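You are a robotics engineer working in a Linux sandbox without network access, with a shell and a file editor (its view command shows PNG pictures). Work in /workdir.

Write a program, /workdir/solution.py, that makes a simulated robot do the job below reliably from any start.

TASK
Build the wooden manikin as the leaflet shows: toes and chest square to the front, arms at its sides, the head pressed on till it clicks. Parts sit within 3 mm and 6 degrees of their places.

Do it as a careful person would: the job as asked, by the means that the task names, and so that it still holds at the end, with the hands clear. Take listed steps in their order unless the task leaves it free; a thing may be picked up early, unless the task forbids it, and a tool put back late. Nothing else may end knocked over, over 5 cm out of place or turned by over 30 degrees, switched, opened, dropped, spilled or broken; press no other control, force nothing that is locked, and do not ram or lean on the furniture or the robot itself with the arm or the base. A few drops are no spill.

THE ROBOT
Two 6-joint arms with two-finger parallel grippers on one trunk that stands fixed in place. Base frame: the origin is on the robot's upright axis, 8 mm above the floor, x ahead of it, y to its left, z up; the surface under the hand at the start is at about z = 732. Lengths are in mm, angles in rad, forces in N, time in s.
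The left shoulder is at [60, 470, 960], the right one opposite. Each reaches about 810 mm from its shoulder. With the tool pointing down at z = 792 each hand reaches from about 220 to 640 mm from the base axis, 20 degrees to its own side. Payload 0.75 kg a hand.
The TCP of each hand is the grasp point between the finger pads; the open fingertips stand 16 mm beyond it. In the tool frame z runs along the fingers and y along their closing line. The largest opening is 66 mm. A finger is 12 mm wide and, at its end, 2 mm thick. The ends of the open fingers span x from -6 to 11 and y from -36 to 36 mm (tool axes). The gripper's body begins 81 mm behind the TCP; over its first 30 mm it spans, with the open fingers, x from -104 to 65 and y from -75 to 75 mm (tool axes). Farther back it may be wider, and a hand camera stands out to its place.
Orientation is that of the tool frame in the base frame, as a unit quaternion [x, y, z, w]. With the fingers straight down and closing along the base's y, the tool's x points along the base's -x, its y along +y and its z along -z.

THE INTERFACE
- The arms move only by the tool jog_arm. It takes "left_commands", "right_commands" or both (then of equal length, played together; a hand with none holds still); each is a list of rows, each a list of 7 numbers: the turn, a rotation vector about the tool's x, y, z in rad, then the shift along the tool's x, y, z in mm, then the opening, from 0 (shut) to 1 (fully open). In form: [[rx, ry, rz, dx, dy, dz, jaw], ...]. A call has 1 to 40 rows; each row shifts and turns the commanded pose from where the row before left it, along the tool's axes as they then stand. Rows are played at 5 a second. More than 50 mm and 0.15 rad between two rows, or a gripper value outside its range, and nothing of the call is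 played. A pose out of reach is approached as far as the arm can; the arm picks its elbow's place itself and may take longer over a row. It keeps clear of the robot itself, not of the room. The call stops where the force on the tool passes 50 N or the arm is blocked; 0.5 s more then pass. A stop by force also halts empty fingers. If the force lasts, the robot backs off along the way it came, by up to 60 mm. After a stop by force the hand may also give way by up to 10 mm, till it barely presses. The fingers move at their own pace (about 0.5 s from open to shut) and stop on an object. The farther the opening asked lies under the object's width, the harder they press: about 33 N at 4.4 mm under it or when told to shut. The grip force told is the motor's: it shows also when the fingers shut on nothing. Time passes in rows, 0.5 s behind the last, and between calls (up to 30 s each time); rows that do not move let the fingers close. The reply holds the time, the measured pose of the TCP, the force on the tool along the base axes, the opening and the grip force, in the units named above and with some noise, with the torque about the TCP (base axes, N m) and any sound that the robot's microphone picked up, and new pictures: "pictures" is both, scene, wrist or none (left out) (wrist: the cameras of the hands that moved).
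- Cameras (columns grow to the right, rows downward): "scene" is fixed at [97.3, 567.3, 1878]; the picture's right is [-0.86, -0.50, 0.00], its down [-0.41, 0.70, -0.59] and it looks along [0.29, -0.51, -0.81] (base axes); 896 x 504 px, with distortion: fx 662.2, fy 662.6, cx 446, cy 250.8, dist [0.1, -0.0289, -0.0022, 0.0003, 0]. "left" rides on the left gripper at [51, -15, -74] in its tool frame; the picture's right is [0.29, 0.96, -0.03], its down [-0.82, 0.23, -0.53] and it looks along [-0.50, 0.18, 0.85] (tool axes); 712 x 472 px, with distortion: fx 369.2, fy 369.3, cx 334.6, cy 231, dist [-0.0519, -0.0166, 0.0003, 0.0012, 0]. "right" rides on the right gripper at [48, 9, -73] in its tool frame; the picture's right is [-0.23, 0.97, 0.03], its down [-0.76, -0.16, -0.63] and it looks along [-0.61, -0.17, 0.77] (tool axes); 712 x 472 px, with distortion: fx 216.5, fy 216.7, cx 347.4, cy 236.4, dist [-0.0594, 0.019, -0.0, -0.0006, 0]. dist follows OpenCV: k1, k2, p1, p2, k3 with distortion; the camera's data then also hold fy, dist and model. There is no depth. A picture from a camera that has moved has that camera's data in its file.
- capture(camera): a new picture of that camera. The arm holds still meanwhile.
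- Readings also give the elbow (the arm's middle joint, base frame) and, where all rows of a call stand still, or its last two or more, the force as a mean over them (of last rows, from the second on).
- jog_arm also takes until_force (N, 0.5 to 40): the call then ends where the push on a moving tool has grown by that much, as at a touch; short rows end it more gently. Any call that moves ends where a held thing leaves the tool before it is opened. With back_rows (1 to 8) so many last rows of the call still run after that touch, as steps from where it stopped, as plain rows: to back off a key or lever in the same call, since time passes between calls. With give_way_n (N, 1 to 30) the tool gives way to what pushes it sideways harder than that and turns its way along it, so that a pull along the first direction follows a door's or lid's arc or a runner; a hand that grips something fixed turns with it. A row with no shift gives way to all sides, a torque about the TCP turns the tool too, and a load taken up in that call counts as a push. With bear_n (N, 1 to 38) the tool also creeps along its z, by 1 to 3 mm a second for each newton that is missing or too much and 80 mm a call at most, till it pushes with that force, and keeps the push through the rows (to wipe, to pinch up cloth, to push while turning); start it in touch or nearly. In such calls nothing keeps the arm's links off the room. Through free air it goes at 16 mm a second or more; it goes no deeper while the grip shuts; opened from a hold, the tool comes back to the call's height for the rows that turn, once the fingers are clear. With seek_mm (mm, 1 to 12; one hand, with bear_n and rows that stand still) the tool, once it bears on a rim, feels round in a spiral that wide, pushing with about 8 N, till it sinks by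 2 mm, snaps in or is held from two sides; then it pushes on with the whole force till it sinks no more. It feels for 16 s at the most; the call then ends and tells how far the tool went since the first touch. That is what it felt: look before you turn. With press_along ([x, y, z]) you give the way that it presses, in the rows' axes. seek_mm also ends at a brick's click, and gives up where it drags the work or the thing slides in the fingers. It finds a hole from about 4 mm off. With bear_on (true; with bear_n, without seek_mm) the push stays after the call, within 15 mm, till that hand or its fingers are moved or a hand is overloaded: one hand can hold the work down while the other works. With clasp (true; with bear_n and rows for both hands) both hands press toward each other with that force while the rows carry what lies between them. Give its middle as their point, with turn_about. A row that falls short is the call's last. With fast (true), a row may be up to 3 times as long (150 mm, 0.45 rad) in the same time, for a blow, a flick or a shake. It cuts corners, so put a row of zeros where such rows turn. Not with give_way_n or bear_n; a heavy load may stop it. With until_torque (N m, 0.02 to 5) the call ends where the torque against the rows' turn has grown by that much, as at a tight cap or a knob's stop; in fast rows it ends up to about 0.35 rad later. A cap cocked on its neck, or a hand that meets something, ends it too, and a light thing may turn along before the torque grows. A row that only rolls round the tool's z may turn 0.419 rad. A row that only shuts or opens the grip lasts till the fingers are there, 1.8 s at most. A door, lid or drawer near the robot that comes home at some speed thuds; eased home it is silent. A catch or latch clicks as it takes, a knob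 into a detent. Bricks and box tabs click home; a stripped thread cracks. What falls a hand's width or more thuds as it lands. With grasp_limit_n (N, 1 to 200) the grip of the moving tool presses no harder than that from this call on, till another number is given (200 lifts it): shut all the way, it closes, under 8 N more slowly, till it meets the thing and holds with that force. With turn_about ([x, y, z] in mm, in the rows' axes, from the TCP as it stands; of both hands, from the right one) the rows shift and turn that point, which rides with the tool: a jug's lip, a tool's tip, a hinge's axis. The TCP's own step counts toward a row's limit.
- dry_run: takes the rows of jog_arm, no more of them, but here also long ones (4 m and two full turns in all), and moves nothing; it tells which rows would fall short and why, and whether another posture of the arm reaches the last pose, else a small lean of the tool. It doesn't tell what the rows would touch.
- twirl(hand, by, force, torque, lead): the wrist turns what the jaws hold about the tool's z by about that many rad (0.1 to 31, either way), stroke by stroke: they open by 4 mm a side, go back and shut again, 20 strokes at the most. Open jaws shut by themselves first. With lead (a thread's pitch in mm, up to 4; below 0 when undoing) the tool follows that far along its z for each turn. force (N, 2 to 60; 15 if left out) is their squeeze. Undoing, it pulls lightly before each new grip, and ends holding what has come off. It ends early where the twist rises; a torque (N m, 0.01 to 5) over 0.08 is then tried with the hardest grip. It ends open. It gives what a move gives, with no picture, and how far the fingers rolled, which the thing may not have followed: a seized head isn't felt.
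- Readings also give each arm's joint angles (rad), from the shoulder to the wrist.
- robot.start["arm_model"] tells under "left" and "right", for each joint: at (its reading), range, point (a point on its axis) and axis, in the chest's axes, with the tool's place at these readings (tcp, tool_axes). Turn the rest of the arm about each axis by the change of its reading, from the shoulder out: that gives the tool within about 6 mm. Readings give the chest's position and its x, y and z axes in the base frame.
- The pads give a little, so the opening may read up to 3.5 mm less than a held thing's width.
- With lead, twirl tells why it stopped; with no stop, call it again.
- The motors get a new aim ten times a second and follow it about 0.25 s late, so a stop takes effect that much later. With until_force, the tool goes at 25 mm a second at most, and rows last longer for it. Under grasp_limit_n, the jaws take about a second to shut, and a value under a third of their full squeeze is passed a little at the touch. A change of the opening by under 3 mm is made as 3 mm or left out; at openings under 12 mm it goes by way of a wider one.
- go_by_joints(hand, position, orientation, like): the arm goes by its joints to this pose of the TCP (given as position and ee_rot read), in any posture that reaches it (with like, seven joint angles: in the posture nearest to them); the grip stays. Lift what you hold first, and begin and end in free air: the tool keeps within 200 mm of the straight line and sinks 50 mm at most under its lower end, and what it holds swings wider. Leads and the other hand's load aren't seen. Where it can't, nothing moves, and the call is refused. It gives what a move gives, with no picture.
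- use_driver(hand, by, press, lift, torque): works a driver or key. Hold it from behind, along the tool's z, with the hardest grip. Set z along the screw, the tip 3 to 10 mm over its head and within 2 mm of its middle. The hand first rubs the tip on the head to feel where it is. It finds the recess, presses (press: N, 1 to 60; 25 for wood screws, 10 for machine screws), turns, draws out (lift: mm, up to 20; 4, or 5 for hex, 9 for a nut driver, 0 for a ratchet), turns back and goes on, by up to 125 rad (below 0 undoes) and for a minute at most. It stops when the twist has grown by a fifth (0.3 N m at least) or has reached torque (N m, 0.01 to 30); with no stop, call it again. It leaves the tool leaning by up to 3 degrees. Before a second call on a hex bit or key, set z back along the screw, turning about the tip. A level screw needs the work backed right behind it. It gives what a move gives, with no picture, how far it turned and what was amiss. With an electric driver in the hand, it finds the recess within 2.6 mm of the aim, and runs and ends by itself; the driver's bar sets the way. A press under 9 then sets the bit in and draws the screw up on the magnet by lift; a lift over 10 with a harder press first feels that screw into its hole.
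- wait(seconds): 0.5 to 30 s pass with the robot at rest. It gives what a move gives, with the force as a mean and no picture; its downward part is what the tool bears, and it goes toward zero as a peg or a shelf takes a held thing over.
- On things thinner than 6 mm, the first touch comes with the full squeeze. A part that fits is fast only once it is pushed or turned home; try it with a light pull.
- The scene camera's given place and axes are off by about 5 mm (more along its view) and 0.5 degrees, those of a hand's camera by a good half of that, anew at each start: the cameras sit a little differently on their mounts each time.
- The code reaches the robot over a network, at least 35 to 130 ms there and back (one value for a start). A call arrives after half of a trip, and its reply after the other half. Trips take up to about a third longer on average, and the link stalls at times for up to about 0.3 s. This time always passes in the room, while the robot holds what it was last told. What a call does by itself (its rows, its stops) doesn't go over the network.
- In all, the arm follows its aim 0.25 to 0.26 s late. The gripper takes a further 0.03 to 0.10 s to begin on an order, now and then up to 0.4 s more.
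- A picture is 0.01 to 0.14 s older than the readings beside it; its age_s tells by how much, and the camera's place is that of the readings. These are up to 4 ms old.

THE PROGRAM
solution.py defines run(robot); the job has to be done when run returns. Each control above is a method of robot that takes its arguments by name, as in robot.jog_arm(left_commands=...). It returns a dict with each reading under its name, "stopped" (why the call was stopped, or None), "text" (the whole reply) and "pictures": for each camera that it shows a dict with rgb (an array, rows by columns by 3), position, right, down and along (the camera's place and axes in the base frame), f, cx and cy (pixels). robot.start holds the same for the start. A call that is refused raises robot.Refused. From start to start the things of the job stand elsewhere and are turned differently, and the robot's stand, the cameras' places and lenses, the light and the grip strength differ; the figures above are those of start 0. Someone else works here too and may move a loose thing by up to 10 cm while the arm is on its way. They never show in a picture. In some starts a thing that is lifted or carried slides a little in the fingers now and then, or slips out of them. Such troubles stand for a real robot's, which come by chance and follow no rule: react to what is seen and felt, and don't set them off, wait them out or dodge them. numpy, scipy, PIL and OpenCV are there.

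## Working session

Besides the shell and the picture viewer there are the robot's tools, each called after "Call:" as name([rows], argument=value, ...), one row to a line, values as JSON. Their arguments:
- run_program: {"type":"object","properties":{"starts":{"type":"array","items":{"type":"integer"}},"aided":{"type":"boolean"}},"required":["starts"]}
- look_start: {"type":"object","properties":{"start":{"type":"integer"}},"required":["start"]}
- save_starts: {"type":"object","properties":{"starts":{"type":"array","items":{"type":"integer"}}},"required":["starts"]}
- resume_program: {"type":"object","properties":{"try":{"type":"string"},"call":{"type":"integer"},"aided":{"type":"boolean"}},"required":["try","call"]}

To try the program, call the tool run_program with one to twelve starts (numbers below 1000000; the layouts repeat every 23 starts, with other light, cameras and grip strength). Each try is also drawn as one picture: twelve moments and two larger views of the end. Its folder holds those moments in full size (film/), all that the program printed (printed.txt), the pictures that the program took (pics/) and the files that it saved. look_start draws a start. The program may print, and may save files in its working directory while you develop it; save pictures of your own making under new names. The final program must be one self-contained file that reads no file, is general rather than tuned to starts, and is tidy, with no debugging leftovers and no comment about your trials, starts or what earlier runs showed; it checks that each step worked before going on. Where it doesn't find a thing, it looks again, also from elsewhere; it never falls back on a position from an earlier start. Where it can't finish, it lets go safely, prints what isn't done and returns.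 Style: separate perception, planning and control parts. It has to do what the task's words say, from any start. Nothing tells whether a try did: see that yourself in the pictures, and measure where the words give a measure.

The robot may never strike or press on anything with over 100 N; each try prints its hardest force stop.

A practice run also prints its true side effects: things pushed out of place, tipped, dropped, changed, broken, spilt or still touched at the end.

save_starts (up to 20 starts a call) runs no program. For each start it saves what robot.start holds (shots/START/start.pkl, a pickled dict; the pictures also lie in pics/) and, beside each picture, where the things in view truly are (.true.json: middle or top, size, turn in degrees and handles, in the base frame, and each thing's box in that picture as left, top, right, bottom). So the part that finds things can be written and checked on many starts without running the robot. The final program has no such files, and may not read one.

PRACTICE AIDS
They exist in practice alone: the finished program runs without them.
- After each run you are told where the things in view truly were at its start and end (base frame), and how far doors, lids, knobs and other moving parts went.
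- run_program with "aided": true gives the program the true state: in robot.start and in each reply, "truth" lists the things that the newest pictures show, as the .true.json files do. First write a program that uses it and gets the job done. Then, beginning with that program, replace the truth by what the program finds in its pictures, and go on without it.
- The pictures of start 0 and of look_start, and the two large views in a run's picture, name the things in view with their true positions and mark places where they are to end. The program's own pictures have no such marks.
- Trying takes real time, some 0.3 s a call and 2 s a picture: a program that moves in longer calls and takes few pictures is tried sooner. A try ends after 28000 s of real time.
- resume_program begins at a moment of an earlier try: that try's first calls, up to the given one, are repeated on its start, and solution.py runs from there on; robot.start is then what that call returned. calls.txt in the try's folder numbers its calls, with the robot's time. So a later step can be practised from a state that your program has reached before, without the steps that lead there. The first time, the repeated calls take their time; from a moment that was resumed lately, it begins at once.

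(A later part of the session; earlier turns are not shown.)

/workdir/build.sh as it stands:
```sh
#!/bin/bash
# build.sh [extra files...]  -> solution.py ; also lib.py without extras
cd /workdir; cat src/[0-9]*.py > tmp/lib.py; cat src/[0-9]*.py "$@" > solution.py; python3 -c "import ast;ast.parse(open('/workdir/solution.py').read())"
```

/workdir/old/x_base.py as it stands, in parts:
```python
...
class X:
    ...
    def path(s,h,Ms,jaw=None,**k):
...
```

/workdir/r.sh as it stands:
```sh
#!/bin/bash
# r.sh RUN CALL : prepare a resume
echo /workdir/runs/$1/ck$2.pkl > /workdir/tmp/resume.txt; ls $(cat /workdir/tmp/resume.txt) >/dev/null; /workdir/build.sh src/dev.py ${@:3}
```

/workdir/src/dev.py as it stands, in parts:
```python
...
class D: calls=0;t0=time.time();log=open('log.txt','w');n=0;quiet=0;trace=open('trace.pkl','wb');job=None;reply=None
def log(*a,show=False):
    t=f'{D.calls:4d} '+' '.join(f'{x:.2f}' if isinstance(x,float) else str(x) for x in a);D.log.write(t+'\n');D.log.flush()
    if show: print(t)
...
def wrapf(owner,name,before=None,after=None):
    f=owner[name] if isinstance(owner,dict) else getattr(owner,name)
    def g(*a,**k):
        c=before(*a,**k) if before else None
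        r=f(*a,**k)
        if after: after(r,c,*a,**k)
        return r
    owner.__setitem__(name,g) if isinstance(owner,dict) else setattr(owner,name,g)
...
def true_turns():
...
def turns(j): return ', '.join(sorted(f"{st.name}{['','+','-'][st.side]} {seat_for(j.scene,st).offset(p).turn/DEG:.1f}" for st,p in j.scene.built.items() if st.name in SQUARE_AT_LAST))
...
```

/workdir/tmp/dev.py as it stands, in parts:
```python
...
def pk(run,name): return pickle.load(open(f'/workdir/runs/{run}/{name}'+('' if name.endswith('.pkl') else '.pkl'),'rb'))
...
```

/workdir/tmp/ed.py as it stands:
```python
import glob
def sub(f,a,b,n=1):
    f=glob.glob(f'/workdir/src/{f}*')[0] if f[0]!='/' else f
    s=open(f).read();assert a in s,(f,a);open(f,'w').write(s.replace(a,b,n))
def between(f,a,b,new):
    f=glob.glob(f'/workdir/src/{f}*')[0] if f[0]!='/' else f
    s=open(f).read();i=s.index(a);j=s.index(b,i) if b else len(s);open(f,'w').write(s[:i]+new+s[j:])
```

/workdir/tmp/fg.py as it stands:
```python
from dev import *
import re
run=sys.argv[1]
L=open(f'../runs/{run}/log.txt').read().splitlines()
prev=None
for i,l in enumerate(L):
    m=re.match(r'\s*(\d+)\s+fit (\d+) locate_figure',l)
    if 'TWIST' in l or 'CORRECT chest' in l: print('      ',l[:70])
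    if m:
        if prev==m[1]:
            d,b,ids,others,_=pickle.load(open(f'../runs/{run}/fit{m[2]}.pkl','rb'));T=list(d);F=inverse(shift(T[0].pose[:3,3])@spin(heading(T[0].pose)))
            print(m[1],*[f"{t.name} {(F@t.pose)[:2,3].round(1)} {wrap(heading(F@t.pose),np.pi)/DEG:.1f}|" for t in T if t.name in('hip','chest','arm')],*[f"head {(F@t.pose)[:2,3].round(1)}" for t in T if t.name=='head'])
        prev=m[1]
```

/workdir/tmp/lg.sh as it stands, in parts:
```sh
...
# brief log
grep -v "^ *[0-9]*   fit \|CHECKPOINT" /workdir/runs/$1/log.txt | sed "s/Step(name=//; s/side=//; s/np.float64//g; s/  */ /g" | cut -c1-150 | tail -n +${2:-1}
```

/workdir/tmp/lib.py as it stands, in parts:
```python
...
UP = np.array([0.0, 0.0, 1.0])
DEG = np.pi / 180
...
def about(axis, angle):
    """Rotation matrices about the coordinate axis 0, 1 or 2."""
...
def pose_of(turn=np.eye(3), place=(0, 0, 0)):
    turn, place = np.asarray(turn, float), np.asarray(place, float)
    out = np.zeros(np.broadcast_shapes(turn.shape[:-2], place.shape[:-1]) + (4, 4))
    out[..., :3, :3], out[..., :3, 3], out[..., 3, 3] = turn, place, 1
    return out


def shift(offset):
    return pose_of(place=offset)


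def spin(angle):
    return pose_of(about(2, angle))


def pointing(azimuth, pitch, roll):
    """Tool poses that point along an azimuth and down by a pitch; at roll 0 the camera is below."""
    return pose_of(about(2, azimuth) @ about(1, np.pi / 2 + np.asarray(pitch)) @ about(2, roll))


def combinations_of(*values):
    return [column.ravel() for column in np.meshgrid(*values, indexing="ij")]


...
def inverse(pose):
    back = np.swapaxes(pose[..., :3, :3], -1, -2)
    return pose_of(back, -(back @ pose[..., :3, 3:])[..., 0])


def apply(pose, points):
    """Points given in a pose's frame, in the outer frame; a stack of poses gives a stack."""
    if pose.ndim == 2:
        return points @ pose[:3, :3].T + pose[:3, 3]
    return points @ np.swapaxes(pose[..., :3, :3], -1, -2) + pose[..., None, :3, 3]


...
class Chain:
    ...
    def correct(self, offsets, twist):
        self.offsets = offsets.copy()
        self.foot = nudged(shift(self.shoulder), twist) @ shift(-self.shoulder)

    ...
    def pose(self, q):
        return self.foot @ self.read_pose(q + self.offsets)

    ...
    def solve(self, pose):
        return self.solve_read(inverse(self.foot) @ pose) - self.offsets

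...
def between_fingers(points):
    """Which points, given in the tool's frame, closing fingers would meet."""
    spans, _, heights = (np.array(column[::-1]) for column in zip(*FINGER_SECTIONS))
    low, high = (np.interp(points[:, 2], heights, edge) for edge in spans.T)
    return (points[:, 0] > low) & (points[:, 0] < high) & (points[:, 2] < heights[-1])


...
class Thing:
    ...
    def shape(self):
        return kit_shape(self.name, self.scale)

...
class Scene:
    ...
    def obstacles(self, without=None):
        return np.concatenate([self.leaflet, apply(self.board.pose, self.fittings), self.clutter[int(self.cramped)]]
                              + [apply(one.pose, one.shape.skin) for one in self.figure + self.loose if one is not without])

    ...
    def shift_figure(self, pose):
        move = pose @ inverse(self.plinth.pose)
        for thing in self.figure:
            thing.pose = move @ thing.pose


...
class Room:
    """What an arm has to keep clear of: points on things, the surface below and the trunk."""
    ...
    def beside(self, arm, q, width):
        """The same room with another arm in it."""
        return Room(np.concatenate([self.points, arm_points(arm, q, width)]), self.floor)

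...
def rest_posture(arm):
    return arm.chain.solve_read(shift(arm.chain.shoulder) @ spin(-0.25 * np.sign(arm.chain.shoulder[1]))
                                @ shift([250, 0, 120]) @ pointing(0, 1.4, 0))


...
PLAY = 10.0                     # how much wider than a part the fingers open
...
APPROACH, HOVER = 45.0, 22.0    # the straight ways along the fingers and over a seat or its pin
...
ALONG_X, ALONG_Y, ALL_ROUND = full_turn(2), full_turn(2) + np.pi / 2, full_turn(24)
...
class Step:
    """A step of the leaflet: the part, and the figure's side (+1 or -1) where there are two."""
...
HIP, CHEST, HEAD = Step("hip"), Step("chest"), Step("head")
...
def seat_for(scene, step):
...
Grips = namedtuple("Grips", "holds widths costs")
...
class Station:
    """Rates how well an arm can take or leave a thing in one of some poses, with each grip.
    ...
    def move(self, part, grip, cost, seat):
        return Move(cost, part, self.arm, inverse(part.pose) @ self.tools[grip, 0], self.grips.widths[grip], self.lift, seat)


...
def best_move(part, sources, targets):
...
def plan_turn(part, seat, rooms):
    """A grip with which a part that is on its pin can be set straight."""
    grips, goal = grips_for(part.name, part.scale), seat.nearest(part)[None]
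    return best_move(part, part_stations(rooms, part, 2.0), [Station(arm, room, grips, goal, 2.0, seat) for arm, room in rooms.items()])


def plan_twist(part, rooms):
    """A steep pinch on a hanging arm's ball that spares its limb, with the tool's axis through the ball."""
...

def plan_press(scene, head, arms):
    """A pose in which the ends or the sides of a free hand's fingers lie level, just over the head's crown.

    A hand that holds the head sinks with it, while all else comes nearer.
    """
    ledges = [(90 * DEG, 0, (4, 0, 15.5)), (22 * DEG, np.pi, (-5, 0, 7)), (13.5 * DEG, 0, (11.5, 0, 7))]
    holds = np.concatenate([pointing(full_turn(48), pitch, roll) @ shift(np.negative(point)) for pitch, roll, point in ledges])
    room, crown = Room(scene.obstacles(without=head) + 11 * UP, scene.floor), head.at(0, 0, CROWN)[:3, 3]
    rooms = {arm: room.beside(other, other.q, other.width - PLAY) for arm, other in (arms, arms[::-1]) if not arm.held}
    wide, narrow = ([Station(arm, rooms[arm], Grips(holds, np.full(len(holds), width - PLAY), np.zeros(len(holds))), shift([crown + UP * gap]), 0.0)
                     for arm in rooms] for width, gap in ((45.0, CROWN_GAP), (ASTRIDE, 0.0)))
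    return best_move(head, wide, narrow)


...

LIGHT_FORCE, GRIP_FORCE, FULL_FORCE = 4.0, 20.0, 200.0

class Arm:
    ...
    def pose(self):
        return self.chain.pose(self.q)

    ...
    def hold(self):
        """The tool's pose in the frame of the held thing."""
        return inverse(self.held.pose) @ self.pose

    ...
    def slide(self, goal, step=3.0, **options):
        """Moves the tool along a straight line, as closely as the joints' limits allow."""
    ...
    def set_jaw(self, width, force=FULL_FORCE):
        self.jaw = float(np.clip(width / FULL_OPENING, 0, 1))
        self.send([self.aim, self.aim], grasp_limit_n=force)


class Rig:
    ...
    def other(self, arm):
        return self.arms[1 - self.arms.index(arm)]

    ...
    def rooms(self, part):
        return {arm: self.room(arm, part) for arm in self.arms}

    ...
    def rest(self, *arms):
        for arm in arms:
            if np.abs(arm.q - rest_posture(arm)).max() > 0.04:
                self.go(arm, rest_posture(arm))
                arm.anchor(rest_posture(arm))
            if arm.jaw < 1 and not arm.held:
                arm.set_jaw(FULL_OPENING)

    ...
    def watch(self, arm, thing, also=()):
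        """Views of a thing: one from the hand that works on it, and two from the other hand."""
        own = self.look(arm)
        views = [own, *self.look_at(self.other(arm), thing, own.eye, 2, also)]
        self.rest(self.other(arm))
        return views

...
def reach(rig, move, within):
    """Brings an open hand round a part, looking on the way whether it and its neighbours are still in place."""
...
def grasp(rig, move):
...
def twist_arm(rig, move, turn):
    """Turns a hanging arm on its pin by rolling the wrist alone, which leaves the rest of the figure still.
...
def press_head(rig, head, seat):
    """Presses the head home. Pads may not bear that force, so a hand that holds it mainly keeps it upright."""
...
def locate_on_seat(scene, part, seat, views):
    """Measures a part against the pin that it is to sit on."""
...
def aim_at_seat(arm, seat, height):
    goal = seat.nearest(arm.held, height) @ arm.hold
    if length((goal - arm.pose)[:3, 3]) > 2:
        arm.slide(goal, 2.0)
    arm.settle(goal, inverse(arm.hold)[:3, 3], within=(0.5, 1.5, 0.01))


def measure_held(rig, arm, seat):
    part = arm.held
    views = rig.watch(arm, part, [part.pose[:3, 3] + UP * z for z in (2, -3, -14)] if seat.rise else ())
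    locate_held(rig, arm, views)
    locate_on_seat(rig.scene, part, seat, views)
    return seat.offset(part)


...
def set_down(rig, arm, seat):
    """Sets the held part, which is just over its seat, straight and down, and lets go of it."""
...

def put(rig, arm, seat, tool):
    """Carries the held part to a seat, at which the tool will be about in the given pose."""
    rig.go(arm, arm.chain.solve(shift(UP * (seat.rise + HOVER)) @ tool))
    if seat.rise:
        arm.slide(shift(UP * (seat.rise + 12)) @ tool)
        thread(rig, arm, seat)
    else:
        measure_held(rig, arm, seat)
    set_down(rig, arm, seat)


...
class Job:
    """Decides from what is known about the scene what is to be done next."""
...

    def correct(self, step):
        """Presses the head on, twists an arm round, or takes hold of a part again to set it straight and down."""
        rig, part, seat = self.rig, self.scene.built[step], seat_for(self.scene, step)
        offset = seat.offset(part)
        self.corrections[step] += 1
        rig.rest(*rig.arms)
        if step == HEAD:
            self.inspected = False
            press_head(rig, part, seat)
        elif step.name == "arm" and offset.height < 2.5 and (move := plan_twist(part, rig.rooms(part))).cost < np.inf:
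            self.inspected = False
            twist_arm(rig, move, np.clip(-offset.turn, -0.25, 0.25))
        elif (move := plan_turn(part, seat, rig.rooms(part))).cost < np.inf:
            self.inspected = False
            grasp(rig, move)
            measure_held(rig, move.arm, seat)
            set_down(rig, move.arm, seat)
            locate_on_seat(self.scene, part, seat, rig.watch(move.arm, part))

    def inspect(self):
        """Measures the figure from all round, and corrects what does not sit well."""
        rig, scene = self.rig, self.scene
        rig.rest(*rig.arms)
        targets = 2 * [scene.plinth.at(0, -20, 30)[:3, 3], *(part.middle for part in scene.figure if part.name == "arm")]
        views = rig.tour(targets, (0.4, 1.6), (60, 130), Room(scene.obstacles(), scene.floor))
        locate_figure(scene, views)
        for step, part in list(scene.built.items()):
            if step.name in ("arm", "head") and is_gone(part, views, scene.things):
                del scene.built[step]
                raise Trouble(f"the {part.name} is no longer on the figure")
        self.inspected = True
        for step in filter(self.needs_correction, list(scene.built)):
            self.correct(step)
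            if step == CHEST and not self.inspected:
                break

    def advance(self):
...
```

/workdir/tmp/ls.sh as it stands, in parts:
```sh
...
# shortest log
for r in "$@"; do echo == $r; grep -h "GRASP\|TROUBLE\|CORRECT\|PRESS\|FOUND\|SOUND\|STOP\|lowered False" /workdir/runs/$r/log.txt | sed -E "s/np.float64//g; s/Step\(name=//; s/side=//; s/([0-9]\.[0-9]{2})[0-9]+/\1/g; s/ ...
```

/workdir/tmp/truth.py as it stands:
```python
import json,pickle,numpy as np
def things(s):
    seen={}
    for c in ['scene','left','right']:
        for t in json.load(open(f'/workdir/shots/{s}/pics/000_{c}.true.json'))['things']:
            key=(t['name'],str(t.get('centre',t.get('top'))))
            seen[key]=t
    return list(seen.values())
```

Call:
resume_program(try="048_start230", call=1431, aided=true)

```text
start 230: the program ran to its end; ended at 2717 s after 118 calls; force stops 0; side effects: none; picture: runs/049_start230/film.png
truly, at the start (base frame, mm): manikin plinth middle [421.0, -61.0, 818.0], turned -104.0 degrees; manikin shin middle [391.0, 151.0, 761.0], turned -43.0 degrees; manikin thigh middle [598.0, 37.0, 772.0], turned 158.0 degrees; manikin shin middle [454.0, -206.0, 771.0], turned 115.0 degrees; manikin thigh middle [604.0, -185.0, 772.0], turned 153.0 degrees; hip block middle [536.0, 5.0, 798.0], turned 74.0 degrees; waist ball middle [519.0, 92.0, 750.0], turned -75.0 degrees; chest block middle [532.0, 179.0, 767.0], turned -41.0 degrees; manikin arm middle [636.0, 127.0, 811.0], turned -99.0 degrees; manikin arm middle [552.0, -270.0, 811.0], turned -99.0 degrees; manikin head middle [558.0, -166.0, 765.0], turned 160.0 degrees; manikin board middle [511.0, -72.0, 802.0], turned -99.0 degrees; manikin leaflet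 middle [802.0, -135.0, 865.0], turned -96.0 degrees
truly, at the end (base frame, mm): manikin plinth middle [421.0, -61.0, 818.0], turned -104.0 degrees; manikin shin middle [413.0, -46.0, 790.0], turned -107.0 degrees; manikin thigh middle [424.0, -49.0, 848.0], turned 98.0 degrees; manikin shin middle [407.0, -71.0, 790.0], turned -103.0 degrees; manikin thigh middle [418.0, -73.0, 848.0], turned -156.0 degrees; hip block middle [421.0, -61.0, 933.0], turned 76.0 degrees; waist ball middle [421.0, -61.0, 918.0], turned -149.0 degrees; chest block middle [421.0, -61.0, 951.0], turned -114.0 degrees; manikin arm middle [408.0, -92.0, 911.0], turned -109.0 degrees; manikin arm middle [433.0, -30.0, 911.0], turned 77.0 degrees; manikin head middle [421.0, -61.0, 998.0], turned 172.0 degrees
1475    T r travel 65.90 TRUE arm+ 9, arm- 8, chest 0, shin+ 1, shin- -3
1479    T r set_jaw 25.20 TRUE arm+ 9, arm- 8, chest 0, shin+ 1, shin- -3
1481    T r travel 25.20 TRUE arm+ 9, arm- 8, chest 0, shin+ 1, shin- -3
1485    T r slide 25.20 TRUE arm+ 9, arm- 8, chest 0, shin+ 1, shin- -3
1487    T r slide 25.20 TRUE arm+ 9, arm- 8, chest 0, shin+ 1, shin- -3
1491    T r slide 25.20 TRUE arm+ 9, arm- 8, chest 0, shin+ 1, shin- -3
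1493    T r settle 25.20 TRUE arm+ 9, arm- 8, chest 0, shin+ 1, shin- -3
1495    T r set_jaw 14.40 TRUE arm+ 10, arm- 7, chest 0, shin+ 1, shin- -3
1497    T r roll 14.40 TRUE arm+ 0, arm- 4, chest -4, shin+ 1, shin- -3
1499    T r set_jaw 25.50 TRUE arm+ 0, arm- 4, chest -4, shin+ 1, shin- -3
1501    T r slide 25.50 TRUE arm+ 0, arm- 4, chest -4, shin+ 1, shin- -3
1502    T end TRUE arm+ 0, arm- 4, chest -4, shin+ 1, shin- -3
1508    T l travel 65.90 TRUE arm+ 0, arm- 4, chest -4, shin+ 1, shin- -3
1512    T l set_jaw 24.40 TRUE arm+ 0, arm- 4, chest -4, shin+ 1, shin- -3
1514    T l travel 24.40 TRUE arm+ 0, arm- 4, chest -4, shin+ 1, shin- -3
1518    T l slide 24.40 TRUE arm+ 0, arm- 4, chest -4, shin+ 1, shin- -3
1520    T l slide 24.40 TRUE arm+ 0, arm- 4, chest -4, shin+ 1, shin- -3
1524    T l slide 24.40 TRUE arm+ 0, arm- 4, chest -4, shin+ 1, shin- -3
1530    T l settle 24.40 TRUE arm+ 0, arm- 4, chest -4, shin+ 1, shin- -3
1532    T l set_jaw 14.40 TRUE arm+ 1, arm- 4, chest -4, shin+ 1, shin- -3
1534    T l roll 14.40 TRUE arm+ -2, arm- 1, chest -7, shin+ 1, shin- -3
1536    T l set_jaw 25.50 TRUE arm+ -2, arm- 1, chest -7, shin+ 1, shin- -3
1538    T l set_jaw 14.40 TRUE arm+ -1, arm- 4, chest -6, shin+ 1, shin- -3
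1540    T l roll 14.40 TRUE arm+ -5, arm- 1, chest -9, shin+ 1, shin- -3
1542    T l set_jaw 25.50 TRUE arm+ -5, arm- 1, chest -10, shin+ 1, shin- -3
1544    T l slide 25.50 TRUE arm+ -5, arm- 1, chest -10, shin+ 1, shin- -3
1545    T end TRUE arm+ -5, arm- 1, chest -10, shin+ 1, shin- -3
done: the manikin is built and its head has clicked
1549 END 3465s
```

```bash
cd /workdir/tmp && sed -i 's/print(m\[1\],\*\[f"{t.name} {(F@t.pose)\[:2,3\].round(1)} {wrap/print(m[1],*[f"{t.name}{np.sign((F@t.pose)[0,3]):+.0f} {wrap/; s/,\*\[f"head .*$/)/; s/in(.hip.,/in(/; s/l\[:70\]/l[:62]/' fg.py && for r in 036_start8 038_start14 038_start2 039_start209 041_start222 046_start233 046_start246 047_start236 048_start231; do echo == $r; python3 fg.py $r 2>&1 | tail -n +2 | tail -14; grep "PLACED arm\|GRASP arm.*Step" ../runs/$r/log.txt | sed -E 's/np.float64//g; s/ at \[[^]]*\]//; s/ +/ /g; s/Step\(name=//' | cut -c1-90; done
```

```text
== 036_start8
        947 TWIST right -1.58 cost 3.2 dir [-0.1   0.   -0.99] [ 0. -
       1007 TWIST right 1.04 cost 3.1 dir [-0.1   0.   -0.99] [ 0. -1
       1066 TWIST right -1.38 cost 3.5 dir [-0.22  0.   -0.97] [ 0. -
       1124 CORRECT chest 0 h-0.6 a0.5 turn-3.4 tilt0.4 TRUE arm+ -1,
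       1201 TWIST right -1.77 cost 2.9 dir [-0.1   0.   -0.99] [ 0. -
       1261 TWIST right -1.89 cost 2.8 dir [-0.1   0.   -0.99] [ 0. -
== 038_start14
== 038_start2
== 039_start209
489
1039 chest+1 1.3| arm+1 2.5| arm-1 -5.9|
       1039 TWIST right 5.87 cost 3.7 dir [-0.22  0.   -0.97] [ 0. -1
1098 chest+1 1.8| arm+1 3.4| arm-1 -0.7|
 825 GRASP arm right cost 4.5 w11.0 dir [-0.04 0.7 -0.72] -> 'arm', side=1)
 878 PLACED arm 1 h0.5 a1.0 turn0.9 tilt4.9 1433s 
 881 GRASP arm right cost 1.1 w12.5 dir [-0.01 0.34 -0.94] -> 'arm', side=-1)
 938 PLACED arm -1 h0.8 a1.1 turn-5.5 tilt3.9 1552s 
== 041_start222
1404 chest-1 -0.7| arm+1 -2.1| arm-1 0.7|
1184 GRASP arm right cost 4.8 w10.0 dir [-0.09 0.66 -0.75] -> 'arm', side=1)
1237 PLACED arm 1 h0.6 a0.6 turn0.2 tilt4.2 2188s 
1240 GRASP arm right cost 3.4 w13.8 dir [ 0. 0. -1.] -> 'arm', side=-1)
1310 PLACED arm -1 h-0.2 a0.6 turn0.6 tilt3.7 2341s 
== 046_start233
905 chest+1 -1.4| arm+1 -0.8| arm-1 3.1|
 667 GRASP arm right cost 8.9 w14.9 dir [ 0.2 0.6 -0.78] -> 'arm', side=1)
 724 PLACED arm 1 h0.3 a1.1 turn0.1 tilt4.7 1124s 
 727 GRASP arm right cost 1.4 w12.3 dir [ 0.02 0.33 -0.94] -> 'arm', side=-1)
 784 PLACED arm -1 h0.2 a0.9 turn2.6 tilt3.9 1235s 
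== 046_start246
510
1078 chest+1 -2.0| arm+1 -3.7| arm-1 10.3|
       1078 TWIST right 3.71 cost 3.1 dir [-0.22 -0.   -0.97] [-0. -1
       1103 TWIST right -10.22 cost 7.6 dir [-0.22  0.12 -0.97] [-0. 
1195 chest+1 0.6| arm+1 0.5| arm-1 2.4|
 806 GRASP arm right cost 9.2 w12.1 dir [ 0.27 0.59 -0.77] -> 'arm', side=1)
 865 PLACED arm 1 h0.9 a1.3 turn-2.6 tilt4.0 1291s 
 868 GRASP arm right cost 2.6 w14.7 dir [ 0.03 0.18 -0.98] -> 'arm', side=-1)
 926 PLACED arm -1 h0.9 a1.1 turn0.0 tilt3.9 1391s 
== 047_start236
547
603
657
1250 chest-1 1.8| arm-1 -0.7| arm+1 -2.2|
 979 GRASP arm right cost 4.5 w11.5 dir [-0.53 0.5 -0.68] -> 'arm', side=-1)
1035 PLACED arm -1 h0.4 a1.1 turn-2.5 tilt4.2 1725s 
1071 GRASP arm left cost 5.9 w11.5 dir [ 0.25 -0.33 -0.91] -> 'arm', side=1)
1128 PLACED arm 1 h1.4 a1.5 turn0.8 tilt3.9 1900s 
== 048_start231
1036 chest-1 -2.2| arm-1 -0.8| arm+1 1.3|
 696 GRASP arm right cost 3.8 w10.9 dir [ 0.2 0.58 -0.79] -> 'arm', side=-1)
 756 PLACED arm -1 h0.5 a0.9 turn1.2 tilt4.0 1299s 
 794 GRASP arm left cost 6.2 w10.9 dir [ 0.25 -0.49 -0.83] -> 'arm', side=1)
 850 PLACED arm 1 h0.8 a1.3 turn0.4 tilt3.8 1493s 
```

```bash
cd /workdir && cat > src/x10.py <<'E'

def tt():
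    import re
    return np.array([float(x) for x in re.findall(r' (-?\d+)',true_turns())[:3]])
def ptw(part,rooms,aside):
    ball, *limb = part.shape.solids
    aside, pitch, roll = combinations_of(np.array([aside])* DEG, np.arange(35, 111, 7) * DEG, ALONG_X)
    holds = shift(ball.middle) @ pose_of(about(0, aside)) @ pointing(np.pi, pitch, roll) @ shift([-1, 0, -10])
    skin = np.concatenate([solid.skin(1.2) for solid in limb])
    w=np.array([np.abs(points[between_fingers(points), 1]).max(initial=0) for points in apply(inverse(holds), skin)])
    holds = holds[w<6.8*part.scale]
    if not len(holds): return None
    wide, shut = ([Station(arm, room, Grips(holds, np.full(len(holds), width), 20 * (1 + holds[:, 2, 2])), part.pose[None], 0.0)
                   for arm, room in rooms.items()] for width in 14.7 * part.scale - np.array([0, PLAY]))
    return best_move(part, wide, shut)
def work(j):
    rig,sc=j.rig,j.scene
    for side,aside in ((1,0),(-1,0),(-1,14),(-1,-14),(1,14)):
        part=sc.built[Step('arm',side)];rig.rest(*rig.arms)
        m=ptw(part,rig.rooms(part),aside)
        if not m or not m.cost<np.inf: log('none',side,aside,show=True);continue
        log('V',side,aside,m.arm.side,m.hold[:3,2],show=True);a=m.arm
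        reach(rig,m,(0.9,0.15,0.03))
        t=tt()
        for f in (1.5,4.0):
            o=[]
            for turn in (-5,5,5,-5):
                a.set_jaw(0,f);w=a.width;a.roll(turn*DEG/a.pose[2,2]);a.set_jaw(m.width+PLAY);u=tt()
                o.append(f'{turn}: w{w} arm {(u-t)[int(side<0)]:.0f} chest {(u-t)[2]:.0f} |');t=u
            log('  f',f,*o,t,show=True)
        a.slide(a.pose@shift(-UP*APPROACH))
Job.work=work
E
./r.sh 048_start230 1431 src/x10.py
```

```text
(no output)
```

Call:
resume_program(try="048_start230", call=1431, aided=true)

```text
start 230: the program ran to its end; ended at 2740 s after 159 calls; force stops 0; side effects: none; picture: runs/050_start230/film.png
truly, at the start (base frame, mm): manikin plinth middle [421.0, -61.0, 818.0], turned -104.0 degrees; manikin shin middle [391.0, 151.0, 761.0], turned -43.0 degrees; manikin thigh middle [598.0, 37.0, 772.0], turned 158.0 degrees; manikin shin middle [454.0, -206.0, 771.0], turned 115.0 degrees; manikin thigh middle [604.0, -185.0, 772.0], turned 153.0 degrees; hip block middle [536.0, 5.0, 798.0], turned 74.0 degrees; waist ball middle [519.0, 92.0, 750.0], turned -75.0 degrees; chest block middle [532.0, 179.0, 767.0], turned -41.0 degrees; manikin arm middle [636.0, 127.0, 811.0], turned -99.0 degrees; manikin arm middle [552.0, -270.0, 811.0], turned -99.0 degrees; manikin head middle [558.0, -166.0, 765.0], turned 160.0 degrees; manikin board middle [511.0, -72.0, 802.0], turned -99.0 degrees; manikin leaflet middle [802.0, -135.0, 865.0], turned -96.0 degrees
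truly, at the end (base frame, mm): manikin plinth middle [421.0, -61.0, 818.0], turned -104.0 degrees; manikin shin middle [413.0, -46.0, 790.0], turned -107.0 degrees; manikin thigh middle [424.0, -49.0, 848.0], turned 99.0 degrees; manikin shin middle [407.0, -71.0, 790.0], turned -103.0 degrees; manikin thigh middle [418.0, -73.0, 848.0], turned -156.0 degrees; hip block middle [421.0, -61.0, 933.0], turned 76.0 degrees; waist ball middle [422.0, -61.0, 918.0], turned -159.0 degrees; chest block middle [421.0, -62.0, 951.0], turned -103.0 degrees; manikin arm middle [413.0, -94.0, 911.0], turned -107.0 degrees; manikin arm middle [427.0, -28.0, 911.0], turned 96.0 degrees; manikin head middle [421.0, -61.0, 998.0], turned 172.0 degrees; manikin board middle [511.0, -72.0, 802.0], turned -99.0 degrees; manikin leaflet middle [802.0, -135.0, 865.0], turned -96.0 degrees
1434 V 1 0 right [-0.22  0.   -0.97]
1468   f 1.50 -5: w14.8 arm -4 chest -1 | 5: w14.8 arm 4 chest 0 | 5: w14.8 arm 6 chest -1 | -5: w14.8 arm -5 chest -1 | [10.  8. -3.]
1484   f 4.00 -5: w14.4 arm -6 chest 0 | 5: w14.4 arm 5 chest 2 | 5: w14.4 arm 6 chest -1 | -5: w14.4 arm -6 chest -1 | [ 9.  8. -3.]
1488 none -1 0
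1488 none -1 14
1488 V -1 -14 left [-0.34 -0.23 -0.91]
1523   f 1.50 -5: w15.5 arm -6 chest -1 | 5: w15.5 arm 6 chest -1 | 5: w15.2 arm 3 chest -1 | -5: w15.2 arm -4 chest 1 | [ 7.  7. -5.]
1539   f 4.00 -5: w14.8 arm -6 chest 0 | 5: w15.2 arm 5 chest 1 | 5: w15.2 arm 5 chest 0 | -5: w14.8 arm -5 chest -2 | [ 5.  6. -6.]
1543 V 1 14 right [-0.22  0.24 -0.95]
1573   f 1.50 -5: w15.2 arm -4 chest 1 | 5: w15.5 arm 5 chest 1 | 5: w14.8 arm -3 chest 4 | -5: w15.5 arm -8 chest -6 | [-5.  5. -6.]
1589   f 4.00 -5: w15.2 arm -5 chest 0 | 5: w14.4 arm 5 chest 6 | 5: w14.8 arm 5 chest -2 | -5: w14.4 arm -3 chest 3 | [-3. 20.  1.]
not done: arm not straight; arm not straight
1590 END 600s
```

```bash
cd /workdir && cat src/40_planning.py && sed -n '/^class Scene/,$p' src/34_finding.py; ls tmp/*.py | tr '\n' ' '
```

```text
# ======================================================================================
# Planning: free space and views
# ======================================================================================

class Room:
    """What an arm has to keep clear of: points on things, the surface below and the trunk."""
    PLENTY, TRUNK_FRONT = 30.0, 120.0

    def __init__(self, points, floor):
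        self.points, self.floor, self.tree = points, floor, cKDTree(points, balanced_tree=False)

    def beside(self, arm, q, width):
        """The same room with another arm in it."""
        return Room(np.concatenate([self.points, arm_points(arm, q, width)]), self.floor)

    def gaps(self, solids, poses, least=-np.inf):
        """The smallest gap of solids at each of some poses; the search ends once one is under least."""
        poses = poses.reshape(-1, 4, 4)
        gaps = np.full(len(poses), self.PLENTY)
        for solid in solids:
            if solid not in LINK:
                corners = apply(poses, solid.corners)
                gaps = np.minimum(gaps, np.minimum(corners[..., 2] - self.floor(corners), corners[..., 0] - self.TRUNK_FRONT).min(axis=1))
            if np.any(gaps < least):
                break
            middles = cKDTree(apply(poses, solid.middle[None])[:, 0])
            pairs = middles.sparse_distance_matrix(self.tree, solid.radius + max(gaps.max(), 0), output_type="ndarray")
            for index in np.unique(pairs["i"]):
                near = self.points[pairs["j"][pairs["i"] == index]]
                gaps[index] = min(gaps[index], solid.distance((near - poses[index, :3, 3]) @ poses[index, :3, :3]).min())
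        return gaps

    def arm_gaps(self, arm, path, front, least=-np.inf):
        """The gaps of an arm, with the given solids in front of its hand, along a joint path."""
        upper, fore, tool = arm.chain.frames(path)
        gaps = self.gaps(front + hand_back(arm.mount), tool, least)
        if np.any(gaps < least):
            return gaps
        return np.minimum.reduce([gaps, self.gaps(LINK, upper, least), self.gaps(LINK, fore, least)])

    def is_free(self, arm, path, margin):
        return arm.chain.within_limits(path, 0.0).all() and np.all(self.arm_gaps(arm, path, arm.front, margin) >= margin)


def arm_points(arm, q, width):
    upper, fore, tool = arm.chain.frames(q)
    hand = fingers(round(min(width + PLAY, FULL_OPENING))) + hand_back(arm.mount)
    return np.concatenate([apply(pose, coarse_skin(solid)) for pose, solids in ((upper, LINK), (fore, LINK), (tool, hand)) for solid in solids])


def joint_path(waypoints, spacing=30.0):
    """Joint values about so many mm apart, straight in joint space from one waypoint to the next."""
    return np.concatenate([np.linspace(a, b, 2 + int(np.abs(b - a) @ [700, 700, 500, 200, 250, 110] / spacing))[1:]
                           for a, b in itertools.pairwise(waypoints)])


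def find_route(arm, goal, room):
    """A joint path from where the arm is to the goal, going over or round what is in the way.

    Ways up and out grow from both ends till two can be joined. The gap asked for is smaller near
    a tight end, and shrinks as the search goes on.
    """
    ends, chance = np.array([arm.q, goal]), np.random.default_rng(0)
    tight, places = room.arm_gaps(arm, ends, arm.front) - 2, arm.chain.pose(ends)[:, :3, 3]

    def is_open(start, end, care):
        path = joint_path([start, end], 30 * care)
        away = length(arm.chain.pose(path)[:, None, :3, 3] - places)
        gaps = (tight + 0.2 * np.maximum(away - 40, 0)).min(axis=1).clip(max=25)
        return room.is_free(arm, path, np.minimum(gaps, care * gaps))

    outward, inward = [[arm.q]], [[goal]]
    for attempt, care in enumerate(np.linspace(1, 0.3, 250)):
        if is_open(outward[-1][-1], inward[-1][-1], care):
            return joint_path(outward[-1] + inward[-1][::-1])
        lift, at_random = 0.1 * (1 + attempt % 6), attempt >= 18
        for ways in (outward, inward):
            way = ways[chance.integers(len(ways)) * (at_random and attempt % 5 < 2)]
            via = way[-1] + lift * ([0, -1, 0.4 * (attempt // 6 % 3), 0, 0, 0] + chance.normal(0, 0.5, 6) * at_random)
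            via[4] = max(via[4], min(way[-1][4], 0.25))
            if len(way) < 3 and is_open(way[-1], via, care):
                ways.append([*way, via])
    raise NoWay(f"the {arm.side} arm finds no free way")


def rest_posture(arm):
    return arm.chain.solve_read(shift(arm.chain.shoulder) @ spin(-0.25 * np.sign(arm.chain.shoulder[1]))
                                @ shift([250, 0, 120]) @ pointing(0, 1.4, 0))


def strain(arm, q, margin=0.06):
    """How awkward postures are; infinite for those that the arm can't take."""
    chain = arm.chain
    cost = (0.4 * q[..., 3] ** 2 + 4 * np.maximum(0.7 - q[..., 4], 0) + 3 * np.maximum(chain.crank + 0.7 - q[..., 2], 0)
            + 4 * np.maximum(0.3 - np.minimum(q - chain.low, chain.high - q), 0).sum(axis=-1))
    return np.where(chain.within_limits(q, margin) & (np.abs(q[..., 3]) < 2.5 - 5 * margin), cost, np.inf)


def shortest_tour(start, postures):
    tour, left = [start], list(postures)
    while left:
        tour.append(left.pop(int(np.argmin(np.abs(left - tour[-1]) @ [2, 2, 2, 1, 1, 1]))))
    return tour[1:]


def survey_postures(arm, targets, pitches, distances, room, chance):
    """One posture for each target that looks at it within the given ranges, all as unlike as can be."""
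    chosen, count = [], 400
    for target in targets:
        azimuth = np.arctan2(*(target - arm.chain.shoulder)[1::-1]) + chance.uniform(-1.5, 1.5, count)
        poses = (shift(target) @ pointing(azimuth, chance.uniform(*pitches, count), chance.uniform(-3, 3, count))
                 @ shift(np.outer(chance.uniform(*distances, count), [0.2, 0, -1])))
        q = arm.chain.solve(poses[(poses[:, 0, 3] > 180) & (np.abs(poses[:, 1, 3]) < 480)])
        q = q[strain(arm, q) < 3]
        if chosen:
            q = q[np.argsort(-length((q[:, None] - chosen) * [3, 2, 2, 1, 2, 0.5]).min(axis=1))]
        chosen += itertools.islice((one for one in q if room.is_free(arm, one, 29)), 1)
    return shortest_tour(arm.q, chosen)


def view_postures(arm, probes, covers, earlier, room):
    """Postures, best first, that show some points from near by, and not as the earlier eyes saw them."""
    target = probes.mean(axis=0)
    azimuth, pitch, roll, distance = combinations_of(full_turn(24), np.arange(0.0, 1.5, 0.2), full_turn(6), [55, 85, 125, 180, 280])
    poses = shift(target) @ pointing(azimuth, pitch, roll) @ shift(np.outer(distance, [0.3, 0, -1]))
    q, eyes = arm.chain.solve(poses), (poses @ arm.mount)[:, :3, 3]
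    rays = unit(eyes - target)
    merit = np.mean([~hidden(probe, eyes, covers) for probe in probes], axis=0) ** 2 * (rays[:, 2] > -0.1)
    merit *= (0.15 + np.min([length(np.cross(rays, unit(eye - target))) for eye in earlier] + [length(rays[:, :2])], axis=0))
    merit /= length(eyes - target) * (1 + 0.1 * strain(arm, q) + 0.03 * np.nansum(np.abs(q - arm.q), axis=1))
    return (q[index] for index in np.argsort(-merit) if merit[index] > 0 and room.is_free(arm, q[index], 22))


class Scene:
    """What is known to be where."""

    def __init__(self, board, plinth, leaflet):
        self.board, self.plinth, self.leaflet, self.loose, self.built = board, plinth, leaflet, [], {}
        self.clutter, self.cramped = np.zeros((2, 0, 3)), False
        rim = loop([(x * BOARD[0], y * BOARD[1], BOARD[2]) for x, y in ((1, 1), (-1, 1), (-1, -1), (1, -1))], 125)[:, 0]
        pins = KIT["board"][1:] + [solid for places, low, high in ((PEGS, 10, 21), (POSTS, POST_SEAT, POST_TOP))
                                   for place in places for solid in pin(low, high, *place)]
        self.fittings = np.concatenate([rim] + [solid.skin(3.0) for solid in pins]) * board.scale

    @property
    def figure(self):
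        return [self.plinth, *self.built.values()]

    @property
    def things(self):
        return [self.board, *self.figure, *self.loose]

    def floor(self, points):
        return self.board.pose[2, 3] + over_board(self.board, points, 2) * BOARD[2] * self.board.scale

    def obstacles(self, without=None):
        return np.concatenate([self.leaflet, apply(self.board.pose, self.fittings), self.clutter[int(self.cramped)]]
                              + [apply(one.pose, one.shape.skin) for one in self.figure + self.loose if one is not without])

    def build(self, step, part):
        self.built[step], self.loose = part, [one for one in self.loose if one is not part]

    def shift_figure(self, pose):
        move = pose @ inverse(self.plinth.pose)
        for thing in self.figure:
            thing.pose = move @ thing.pose


tmp/a1.py tmp/a2.py tmp/ba.py tmp/ba2.py tmp/c1.py tmp/c2.py tmp/c3.py tmp/c4.py tmp/c5.py tmp/c6.py tmp/dev.py tmp/e.py tmp/e40.py tmp/e41.py tmp/e42.py tmp/e43.py tmp/e44.py tmp/e45.py tmp/e46.py tmp/e47.py tmp/e48.py tmp/ed.py tmp/f2.py tmp/fake.py tmp/fg.py tmp/g1.py tmp/g2.py tmp/g3.py tmp/g4.py tmp/g5.py tmp/g6.py tmp/h1.py tmp/h10.py tmp/h2.py tmp/h3.py tmp/h4.py tmp/h5.py tmp/h6.py tmp/h7.py tmp/h8.py tmp/h9.py tmp/k2.py tmp/k3.py tmp/k4.py tmp/k5.py tmp/kfit.py tmp/kin0.py tmp/lib.py tmp/mont.py tmp/p1.py tmp/plot.py tmp/s1.py tmp/s10.py tmp/s11.py tmp/s12.py tmp/s13.py tmp/s14.py tmp/s2.py tmp/s3.py tmp/s4.py tmp/s5.py tmp/s6.py tmp/s7.py tmp/s8.py tmp/s9.py tmp/sf.py tmp/t_cal.py tmp/tm.py tmp/tr.py tmp/truth.py tmp/v1.py tmp/z1.py tmp/z2.py tmp/z3.py tmp/z4.py tmp/z5.py tmp/z6.py tmp/z7.py 
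```

```bash
cd /workdir && python3 - <<'E'
import sys;sys.path.insert(0,'tmp')
from ed import *
sub('42','''def plan_press(''','''def plan_steadying(scene, twist, arm):
    """A grip with which a hand can hold the chest straight while the other one twists an arm."""
    chest = scene.built[CHEST]
    room = Room(scene.obstacles(without=chest), scene.floor)
    for back in (0, APPROACH):
        room = room.beside(twist.arm, twist.arm.chain.solve(twist.part.pose @ twist.hold @ shift(-UP * back)), twist.width)
    return plan_turn(chest, seat_for(scene, CHEST), {arm: room})


def plan_press(''')
E
./build.sh; cd tmp; cat > s15.py <<'E'
from dev import *
from truth import things
from multiprocessing import Pool
def f(L):
    j=pk('048_start230','ck1431');sc,rig=j.scene,j.rig
    for a in rig.arms: a.q=rest_posture(a)
    T=things(L);P=[t for t in T if 'plinth' in t['name']][0];B=[t for t in T if 'board' in t['name']][0]
    B0=[t for t in things(0) if 'board' in t['name']][0]
    M=shift([*B['centre'][:2],0])@spin((B['yaw']-B0['yaw'])*DEG)@shift([-B0['centre'][0],-B0['centre'][1],0])
    sc.board.pose=M@sc.board.pose;sc.leaflet=apply(M,sc.leaflet);sc.clutter=np.zeros((2,0,3))
    sc.shift_figure(shift([*P['centre'][:2],sc.plinth.pose[2,3]])@spin(P['yaw']*DEG))
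    o=f"{L} {P['centre'][:2]} {P['yaw']}"
    for side in (1,-1):
        part=sc.built[Step('arm',side)];o+=' ||'
        for arm,room in rig.rooms(part).items():
            m=plan_twist(part,{arm:room})
            if m.cost<np.inf:
                s=plan_steadying(sc,m,rig.other(arm))
                o+=f' {arm.side[0]} c{m.cost:.0f} sl{np.arccos(-m.hold[2,2])/DEG:.0f} st {s.cost:.0f}'+(f' w{s.width:.0f} z{s.hold[2,2]:.1f}' if s.cost<np.inf else '')+';'
    return o
with Pool(4) as p: print(*p.map(f,range(23)),sep='\n')
E
time python3 s15.py; nproc
```

```text
0 [421.0, -61.0] -104.0 || r c5 sl15 st 4 w29 z-0.5; || l c8 sl24 st 3 w29 z-0.6;
1 [384.0, -97.0] 15.0 || || r c5 sl9 st inf;
2 [318.0, -87.0] 18.0 || l c10 sl25 st 11 w35 z0.2; r c9 sl6 st inf; || r c5 sl9 st inf;
3 [300.0, -234.0] -136.0 || r c4 sl15 st inf; ||
4 [322.0, -105.0] -32.0 || r c5 sl9 st 16 w35 z0.2; || r c5 sl9 st 15 w36 z-0.0;
5 [339.0, -64.0] 41.0 || l c7 sl19 st 7 w29 z-0.6; || r c5 sl9 st 8 w30 z-0.3;
6 [379.0, -110.0] 39.0 || l c13 sl29 st 3 w29 z-0.8; || r c5 sl9 st inf;
7 [417.0, 3.0] -88.0 || r c7 sl13 st 2 w29 z-0.5; || l c6 sl19 st 3 w29 z-0.5;
8 [321.0, -92.0] 113.0 || l c6 sl21 st 2 w29 z-0.6; r c4 sl9 st inf; || r c5 sl9 st 16 w30 z-0.5;
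9 [354.0, 24.0] 71.0 || l c4 sl15 st 7 w29 z-0.5; || r c7 sl9 st 3 w29 z-0.3;
10 [448.0, -96.0] 94.0 || l c9 sl28 st 2 w29 z-0.8; r c8 sl15 st inf; || r c8 sl6 st 5 w29 z-0.3;
11 [357.0, -137.0] 179.0 || r c4 sl15 st 15 w36 z0.0; || r c7 sl9 st inf;
12 [326.0, -25.0] 83.0 || l c4 sl15 st 4 w29 z-0.5; r c11 sl15 st 16 w24 z0.3; || r c5 sl9 st 4 w29 z-0.3;
13 [313.0, -199.0] 171.0 || r c4 sl15 st 16 w36 z0.0; || r c5 sl9 st 18 w36 z0.2;
14 [320.0, 32.0] 84.0 || l c4 sl15 st 5 w29 z-0.5; || r c7 sl9 st 4 w29 z-0.3;
15 [324.0, -135.0] -159.0 || r c4 sl15 st inf; || r c6 sl9 st inf;
16 [333.0, -163.0] -179.0 || r c4 sl15 st 18 w36 z-0.2; || r c5 sl9 st inf;
17 [362.0, 1.0] 25.0 || l c6 sl19 st 4 w29 z-0.6; || r c5 sl9 st 12 w30 z-0.3;
18 [332.0, -81.0] -1.0 || r c8 sl6 st 19 w36 z-0.0; || r c5 sl9 st 13 w36 z-0.0;
19 [305.0, -39.0] -144.0 || r c4 sl15 st 6 w29 z-0.5; || l c6 sl19 st 9 w30 z-0.8;
20 [448.0, -10.0] -103.0 || r c6 sl13 st 3 w29 z-0.5; || l c7 sl19 st 4 w29 z-0.5;
21 [368.0, -12.0] 120.0 || l c4 sl15 st 3 w29 z-0.5; r c7 sl15 st 19 w36 z0.0; || r c10 sl6 st 15 w30 z-0.5;
22 [299.0, -104.0] -75.0 || r c4 sl15 st 18 w30 z-0.5; || l c8 sl24 st 2 w29 z-0.6; r c5 sl9 st inf;
2
real	0m18.587s
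user	0m33.670s
sys	0m0.776s
```

```bash
cd /workdir && python3 - <<'E'
import sys;sys.path.insert(0,'tmp')
from ed import *
sub('52','''def put(rig, arm, seat, tool):''','''def hold_straight(rig, move):
    """Takes hold of a part that is on its pin and sets it straight; what rides on its own pins goes along."""
    part, before = move.part, move.part.pose
    grasp(rig, move)
    offset = measure_held(rig, move.arm, move.seat)
    if abs(offset.turn) > 1 * DEG:
        aim_at_seat(move.arm, move.seat, min(offset.height, move.seat.halt))
    for step, rider in rig.scene.built.items():
        if seat_for(rig.scene, step).owner is part:
            rider.pose = part.pose @ inverse(before) @ rider.pose


def put(rig, arm, seat, tool):''')
between('60','    def correct(self, step):','    def inspect(self):','''    def correct(self, step):
        """Presses the head on, twists an arm round, or takes hold of a part again to set it straight and down."""
        rig, part, seat = self.rig, self.scene.built[step], seat_for(self.scene, step)
        self.corrections[step] += 1
        twisting = step.name == "arm" and seat.offset(part).height < 2.5 and self.corrections[step] % 3
        rig.rest(*rig.arms)
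        if step == HEAD:
            self.inspected = False
            press_head(rig, part, seat)
        elif twisting and (move := plan_twist(part, rig.rooms(part))).cost < np.inf:
            self.inspected = False
            self.twist(move, seat)
        elif (move := plan_turn(part, seat, rig.rooms(part))).cost < np.inf:
            self.inspected = False
            hold_straight(rig, move)
            set_down(rig, move.arm, seat)
            locate_on_seat(self.scene, part, seat, rig.watch(move.arm, part))

    def twist(self, move, seat):
        """Twists an arm straight. The chest tends to turn along, so the other hand holds it where it can."""
        rig = self.rig
        steadying = plan_steadying(self.scene, move, rig.other(move.arm))
        if steadied := steadying.cost < 6 + 6 * self.corrections[seat.step]:
            hold_straight(rig, steadying)
        twist_arm(rig, move, np.clip(-seat.offset(move.part).turn, -0.25, 0.25))
        if steadied:
            rig.rest(move.arm)
            set_down(rig, steadying.arm, steadying.seat)

''')
sub('60','''            if step == CHEST and not self.inspected:
                break
''','')
sub('50','LIGHT_FORCE, GRIP_FORCE, FULL_FORCE = 4.0','LIGHT_FORCE, GRIP_FORCE, FULL_FORCE = 3.0')
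E
cat > src/x9.py <<'E'

D.tw=False
def _on(*a,**k): D.tw=True
def _off(*a,**k): log('   T end',true_turns(),show=True);D.tw=False
wrapf(Job,'correct',_on,_off)
D.last=''
def _tl(a,n):
    t=true_turns()
    if t!=D.last: log('   T',a.side[0],n,a.width,t[:34],show=True)
    D.last=t
for _n in ('settle','set_jaw','roll'):
    wrapf(Arm,_n,after=lambda r,c,a,*x,_n=_n,**k:D.tw and _tl(a,_n))
_adv=Job.advance
D.adv=0
def adv(j):
    D.adv+=1
    return D.adv<=3 and _adv(j)
Job.advance=adv
E
./r.sh 048_start230 1431 src/x9.py
```

```text
(no output)
```

Call:
resume_program(try="048_start230", call=1431, aided=true)

```text
start 230: the program ran to its end; ended at 3296 s after 451 calls; force stops 0; side effects: none; picture: runs/051_start230/film.png
truly, at the start (base frame, mm): manikin plinth middle [421.0, -61.0, 818.0], turned -104.0 degrees; manikin shin middle [391.0, 151.0, 761.0], turned -43.0 degrees; manikin thigh middle [598.0, 37.0, 772.0], turned 158.0 degrees; manikin shin middle [454.0, -206.0, 771.0], turned 115.0 degrees; manikin thigh middle [604.0, -185.0, 772.0], turned 153.0 degrees; hip block middle [536.0, 5.0, 798.0], turned 74.0 degrees; waist ball middle [519.0, 92.0, 750.0], turned -75.0 degrees; chest block middle [532.0, 179.0, 767.0], turned -41.0 degrees; manikin arm middle [636.0, 127.0, 811.0], turned -99.0 degrees; manikin arm middle [552.0, -270.0, 811.0], turned -99.0 degrees; manikin head middle [558.0, -166.0, 765.0], turned 160.0 degrees; manikin board middle [511.0, -72.0, 802.0], turned -99.0 degrees; manikin leaflet middle [802.0, -135.0, 865.0], turned -96.0 degrees
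truly, at the end (base frame, mm): manikin plinth middle [420.0, -61.0, 818.0], turned -104.0 degrees; manikin shin middle [413.0, -46.0, 790.0], turned -107.0 degrees; manikin thigh middle [423.0, -49.0, 848.0], turned 99.0 degrees; manikin shin middle [406.0, -71.0, 790.0], turned -103.0 degrees; manikin thigh middle [417.0, -73.0, 848.0], turned -156.0 degrees; hip block middle [420.0, -61.0, 933.0], turned 76.0 degrees; waist ball middle [420.0, -61.0, 918.0], turned -148.0 degrees; chest block middle [420.0, -61.0, 951.0], turned -103.0 degrees; manikin arm middle [413.0, -94.0, 911.0], turned -103.0 degrees; manikin arm middle [428.0, -28.0, 911.0], turned 75.0 degrees; manikin head middle [420.0, -61.0, 998.0], turned 172.0 degrees
1478    T l set_jaw 38.90 TRUE arm+ 9, arm- 8, chest 0, shin
1490    T l set_jaw 27.40 TRUE arm+ 10, arm- 11, chest 0, sh
1506    T l settle 27.40 TRUE arm+ 11, arm- 12, chest 1, sh
1527    T r settle 25.50 TRUE arm+ 12, arm- 12, chest 1, sh
1529    T r set_jaw 14.80 TRUE arm+ 11, arm- 12, chest 1, sh
1531    T r roll 14.80 TRUE arm+ 3, arm- 12, chest 1, shi
1533    T r set_jaw 24.80 TRUE arm+ 2, arm- 12, chest 1, shi
1540    T l set_jaw 39.20 TRUE arm+ 3, arm- 12, chest 1, shi
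1542    T end TRUE arm+ 3, arm- 12, chest 1, shin+ 1, shin- -3
1565    T r set_jaw 27.40 TRUE arm+ 3, arm- 11, chest 1, shi
1592    T l set_jaw 14.80 TRUE arm+ 5, arm- 13, chest 1, shi
1594    T l roll 14.80 TRUE arm+ 5, arm- 12, chest 1, shi
1598    T l set_jaw 15.20 TRUE arm+ 7, arm- 16, chest 1, shi
1600    T l roll 15.20 TRUE arm+ 7, arm- 13, chest 1, shi
1611    T end TRUE arm+ 7, arm- 13, chest 1, shin+ 1, shin- -3
1672    T l set_jaw 27.40 TRUE arm+ 7, arm- 12, chest 1, shi
1699    T r set_jaw 14.80 TRUE arm+ 4, arm- 12, chest 1, shi
1701    T r roll 14.80 TRUE arm+ 1, arm- 12, chest 1, shi
1703    T r set_jaw 24.80 TRUE arm+ 0, arm- 12, chest 1, shi
1712    T end TRUE arm+ 0, arm- 12, chest 1, shin+ 1, shin- -3
1734    T r set_jaw 27.40 TRUE arm+ 1, arm- 12, chest 1, shi
1764    T l set_jaw 14.80 TRUE arm+ 1, arm- 13, chest 1, shi
1766    T l roll 14.80 TRUE arm+ 1, arm- 9, chest 1, shin
1770    T l set_jaw 14.40 TRUE arm+ 1, arm- 10, chest 1, shi
1772    T l roll 14.40 TRUE arm+ 1, arm- 6, chest 1, shin
1774    T l set_jaw 24.40 TRUE arm+ 1, arm- 7, chest 1, shin
1776    T l set_jaw 14.80 TRUE arm+ 1, arm- 11, chest 1, shi
1778    T l roll 14.80 TRUE arm+ 1, arm- 8, chest 1, shin
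1780    T l set_jaw 24.80 TRUE arm+ 1, arm- 7, chest 1, shin
1785    T l set_jaw 65.90 TRUE arm+ 0, arm- 7, chest 1, shin
1787    T r set_jaw 39.20 TRUE arm+ 0, arm- 8, chest 1, shin
1789    T end TRUE arm+ 0, arm- 8, chest 1, shin+ 1, shin- -3
1849    T l set_jaw 11.50 TRUE arm+ 1, arm- 6, chest 1, shin
1862    T l settle 11.50 TRUE arm+ 2, arm- -1, chest 1, shi
1866    T l set_jaw 22.60 TRUE arm+ 1, arm- -1, chest 1, shi
1878    T end TRUE arm+ 1, arm- -1, chest 1, shin+ 1, shin- -3
done: the manikin is built and its head has clicked
1882 END 1904s
```

```bash
cd /workdir && cat > src/x10.py <<'E'

def work(j):
    rig,sc=j.rig,j.scene
    log(true_turns(),show=True)
    for side in (1,-1,1,-1,1,-1):
        st=Step('arm',side);j.corrections[st]=2
        j.correct(st)
        log(side,turns(j)[:36],true_turns()[:32],show=True)
Job.work=work
E
./r.sh 048_start230 1431 src/x10.py
```

```text
(no output)
```

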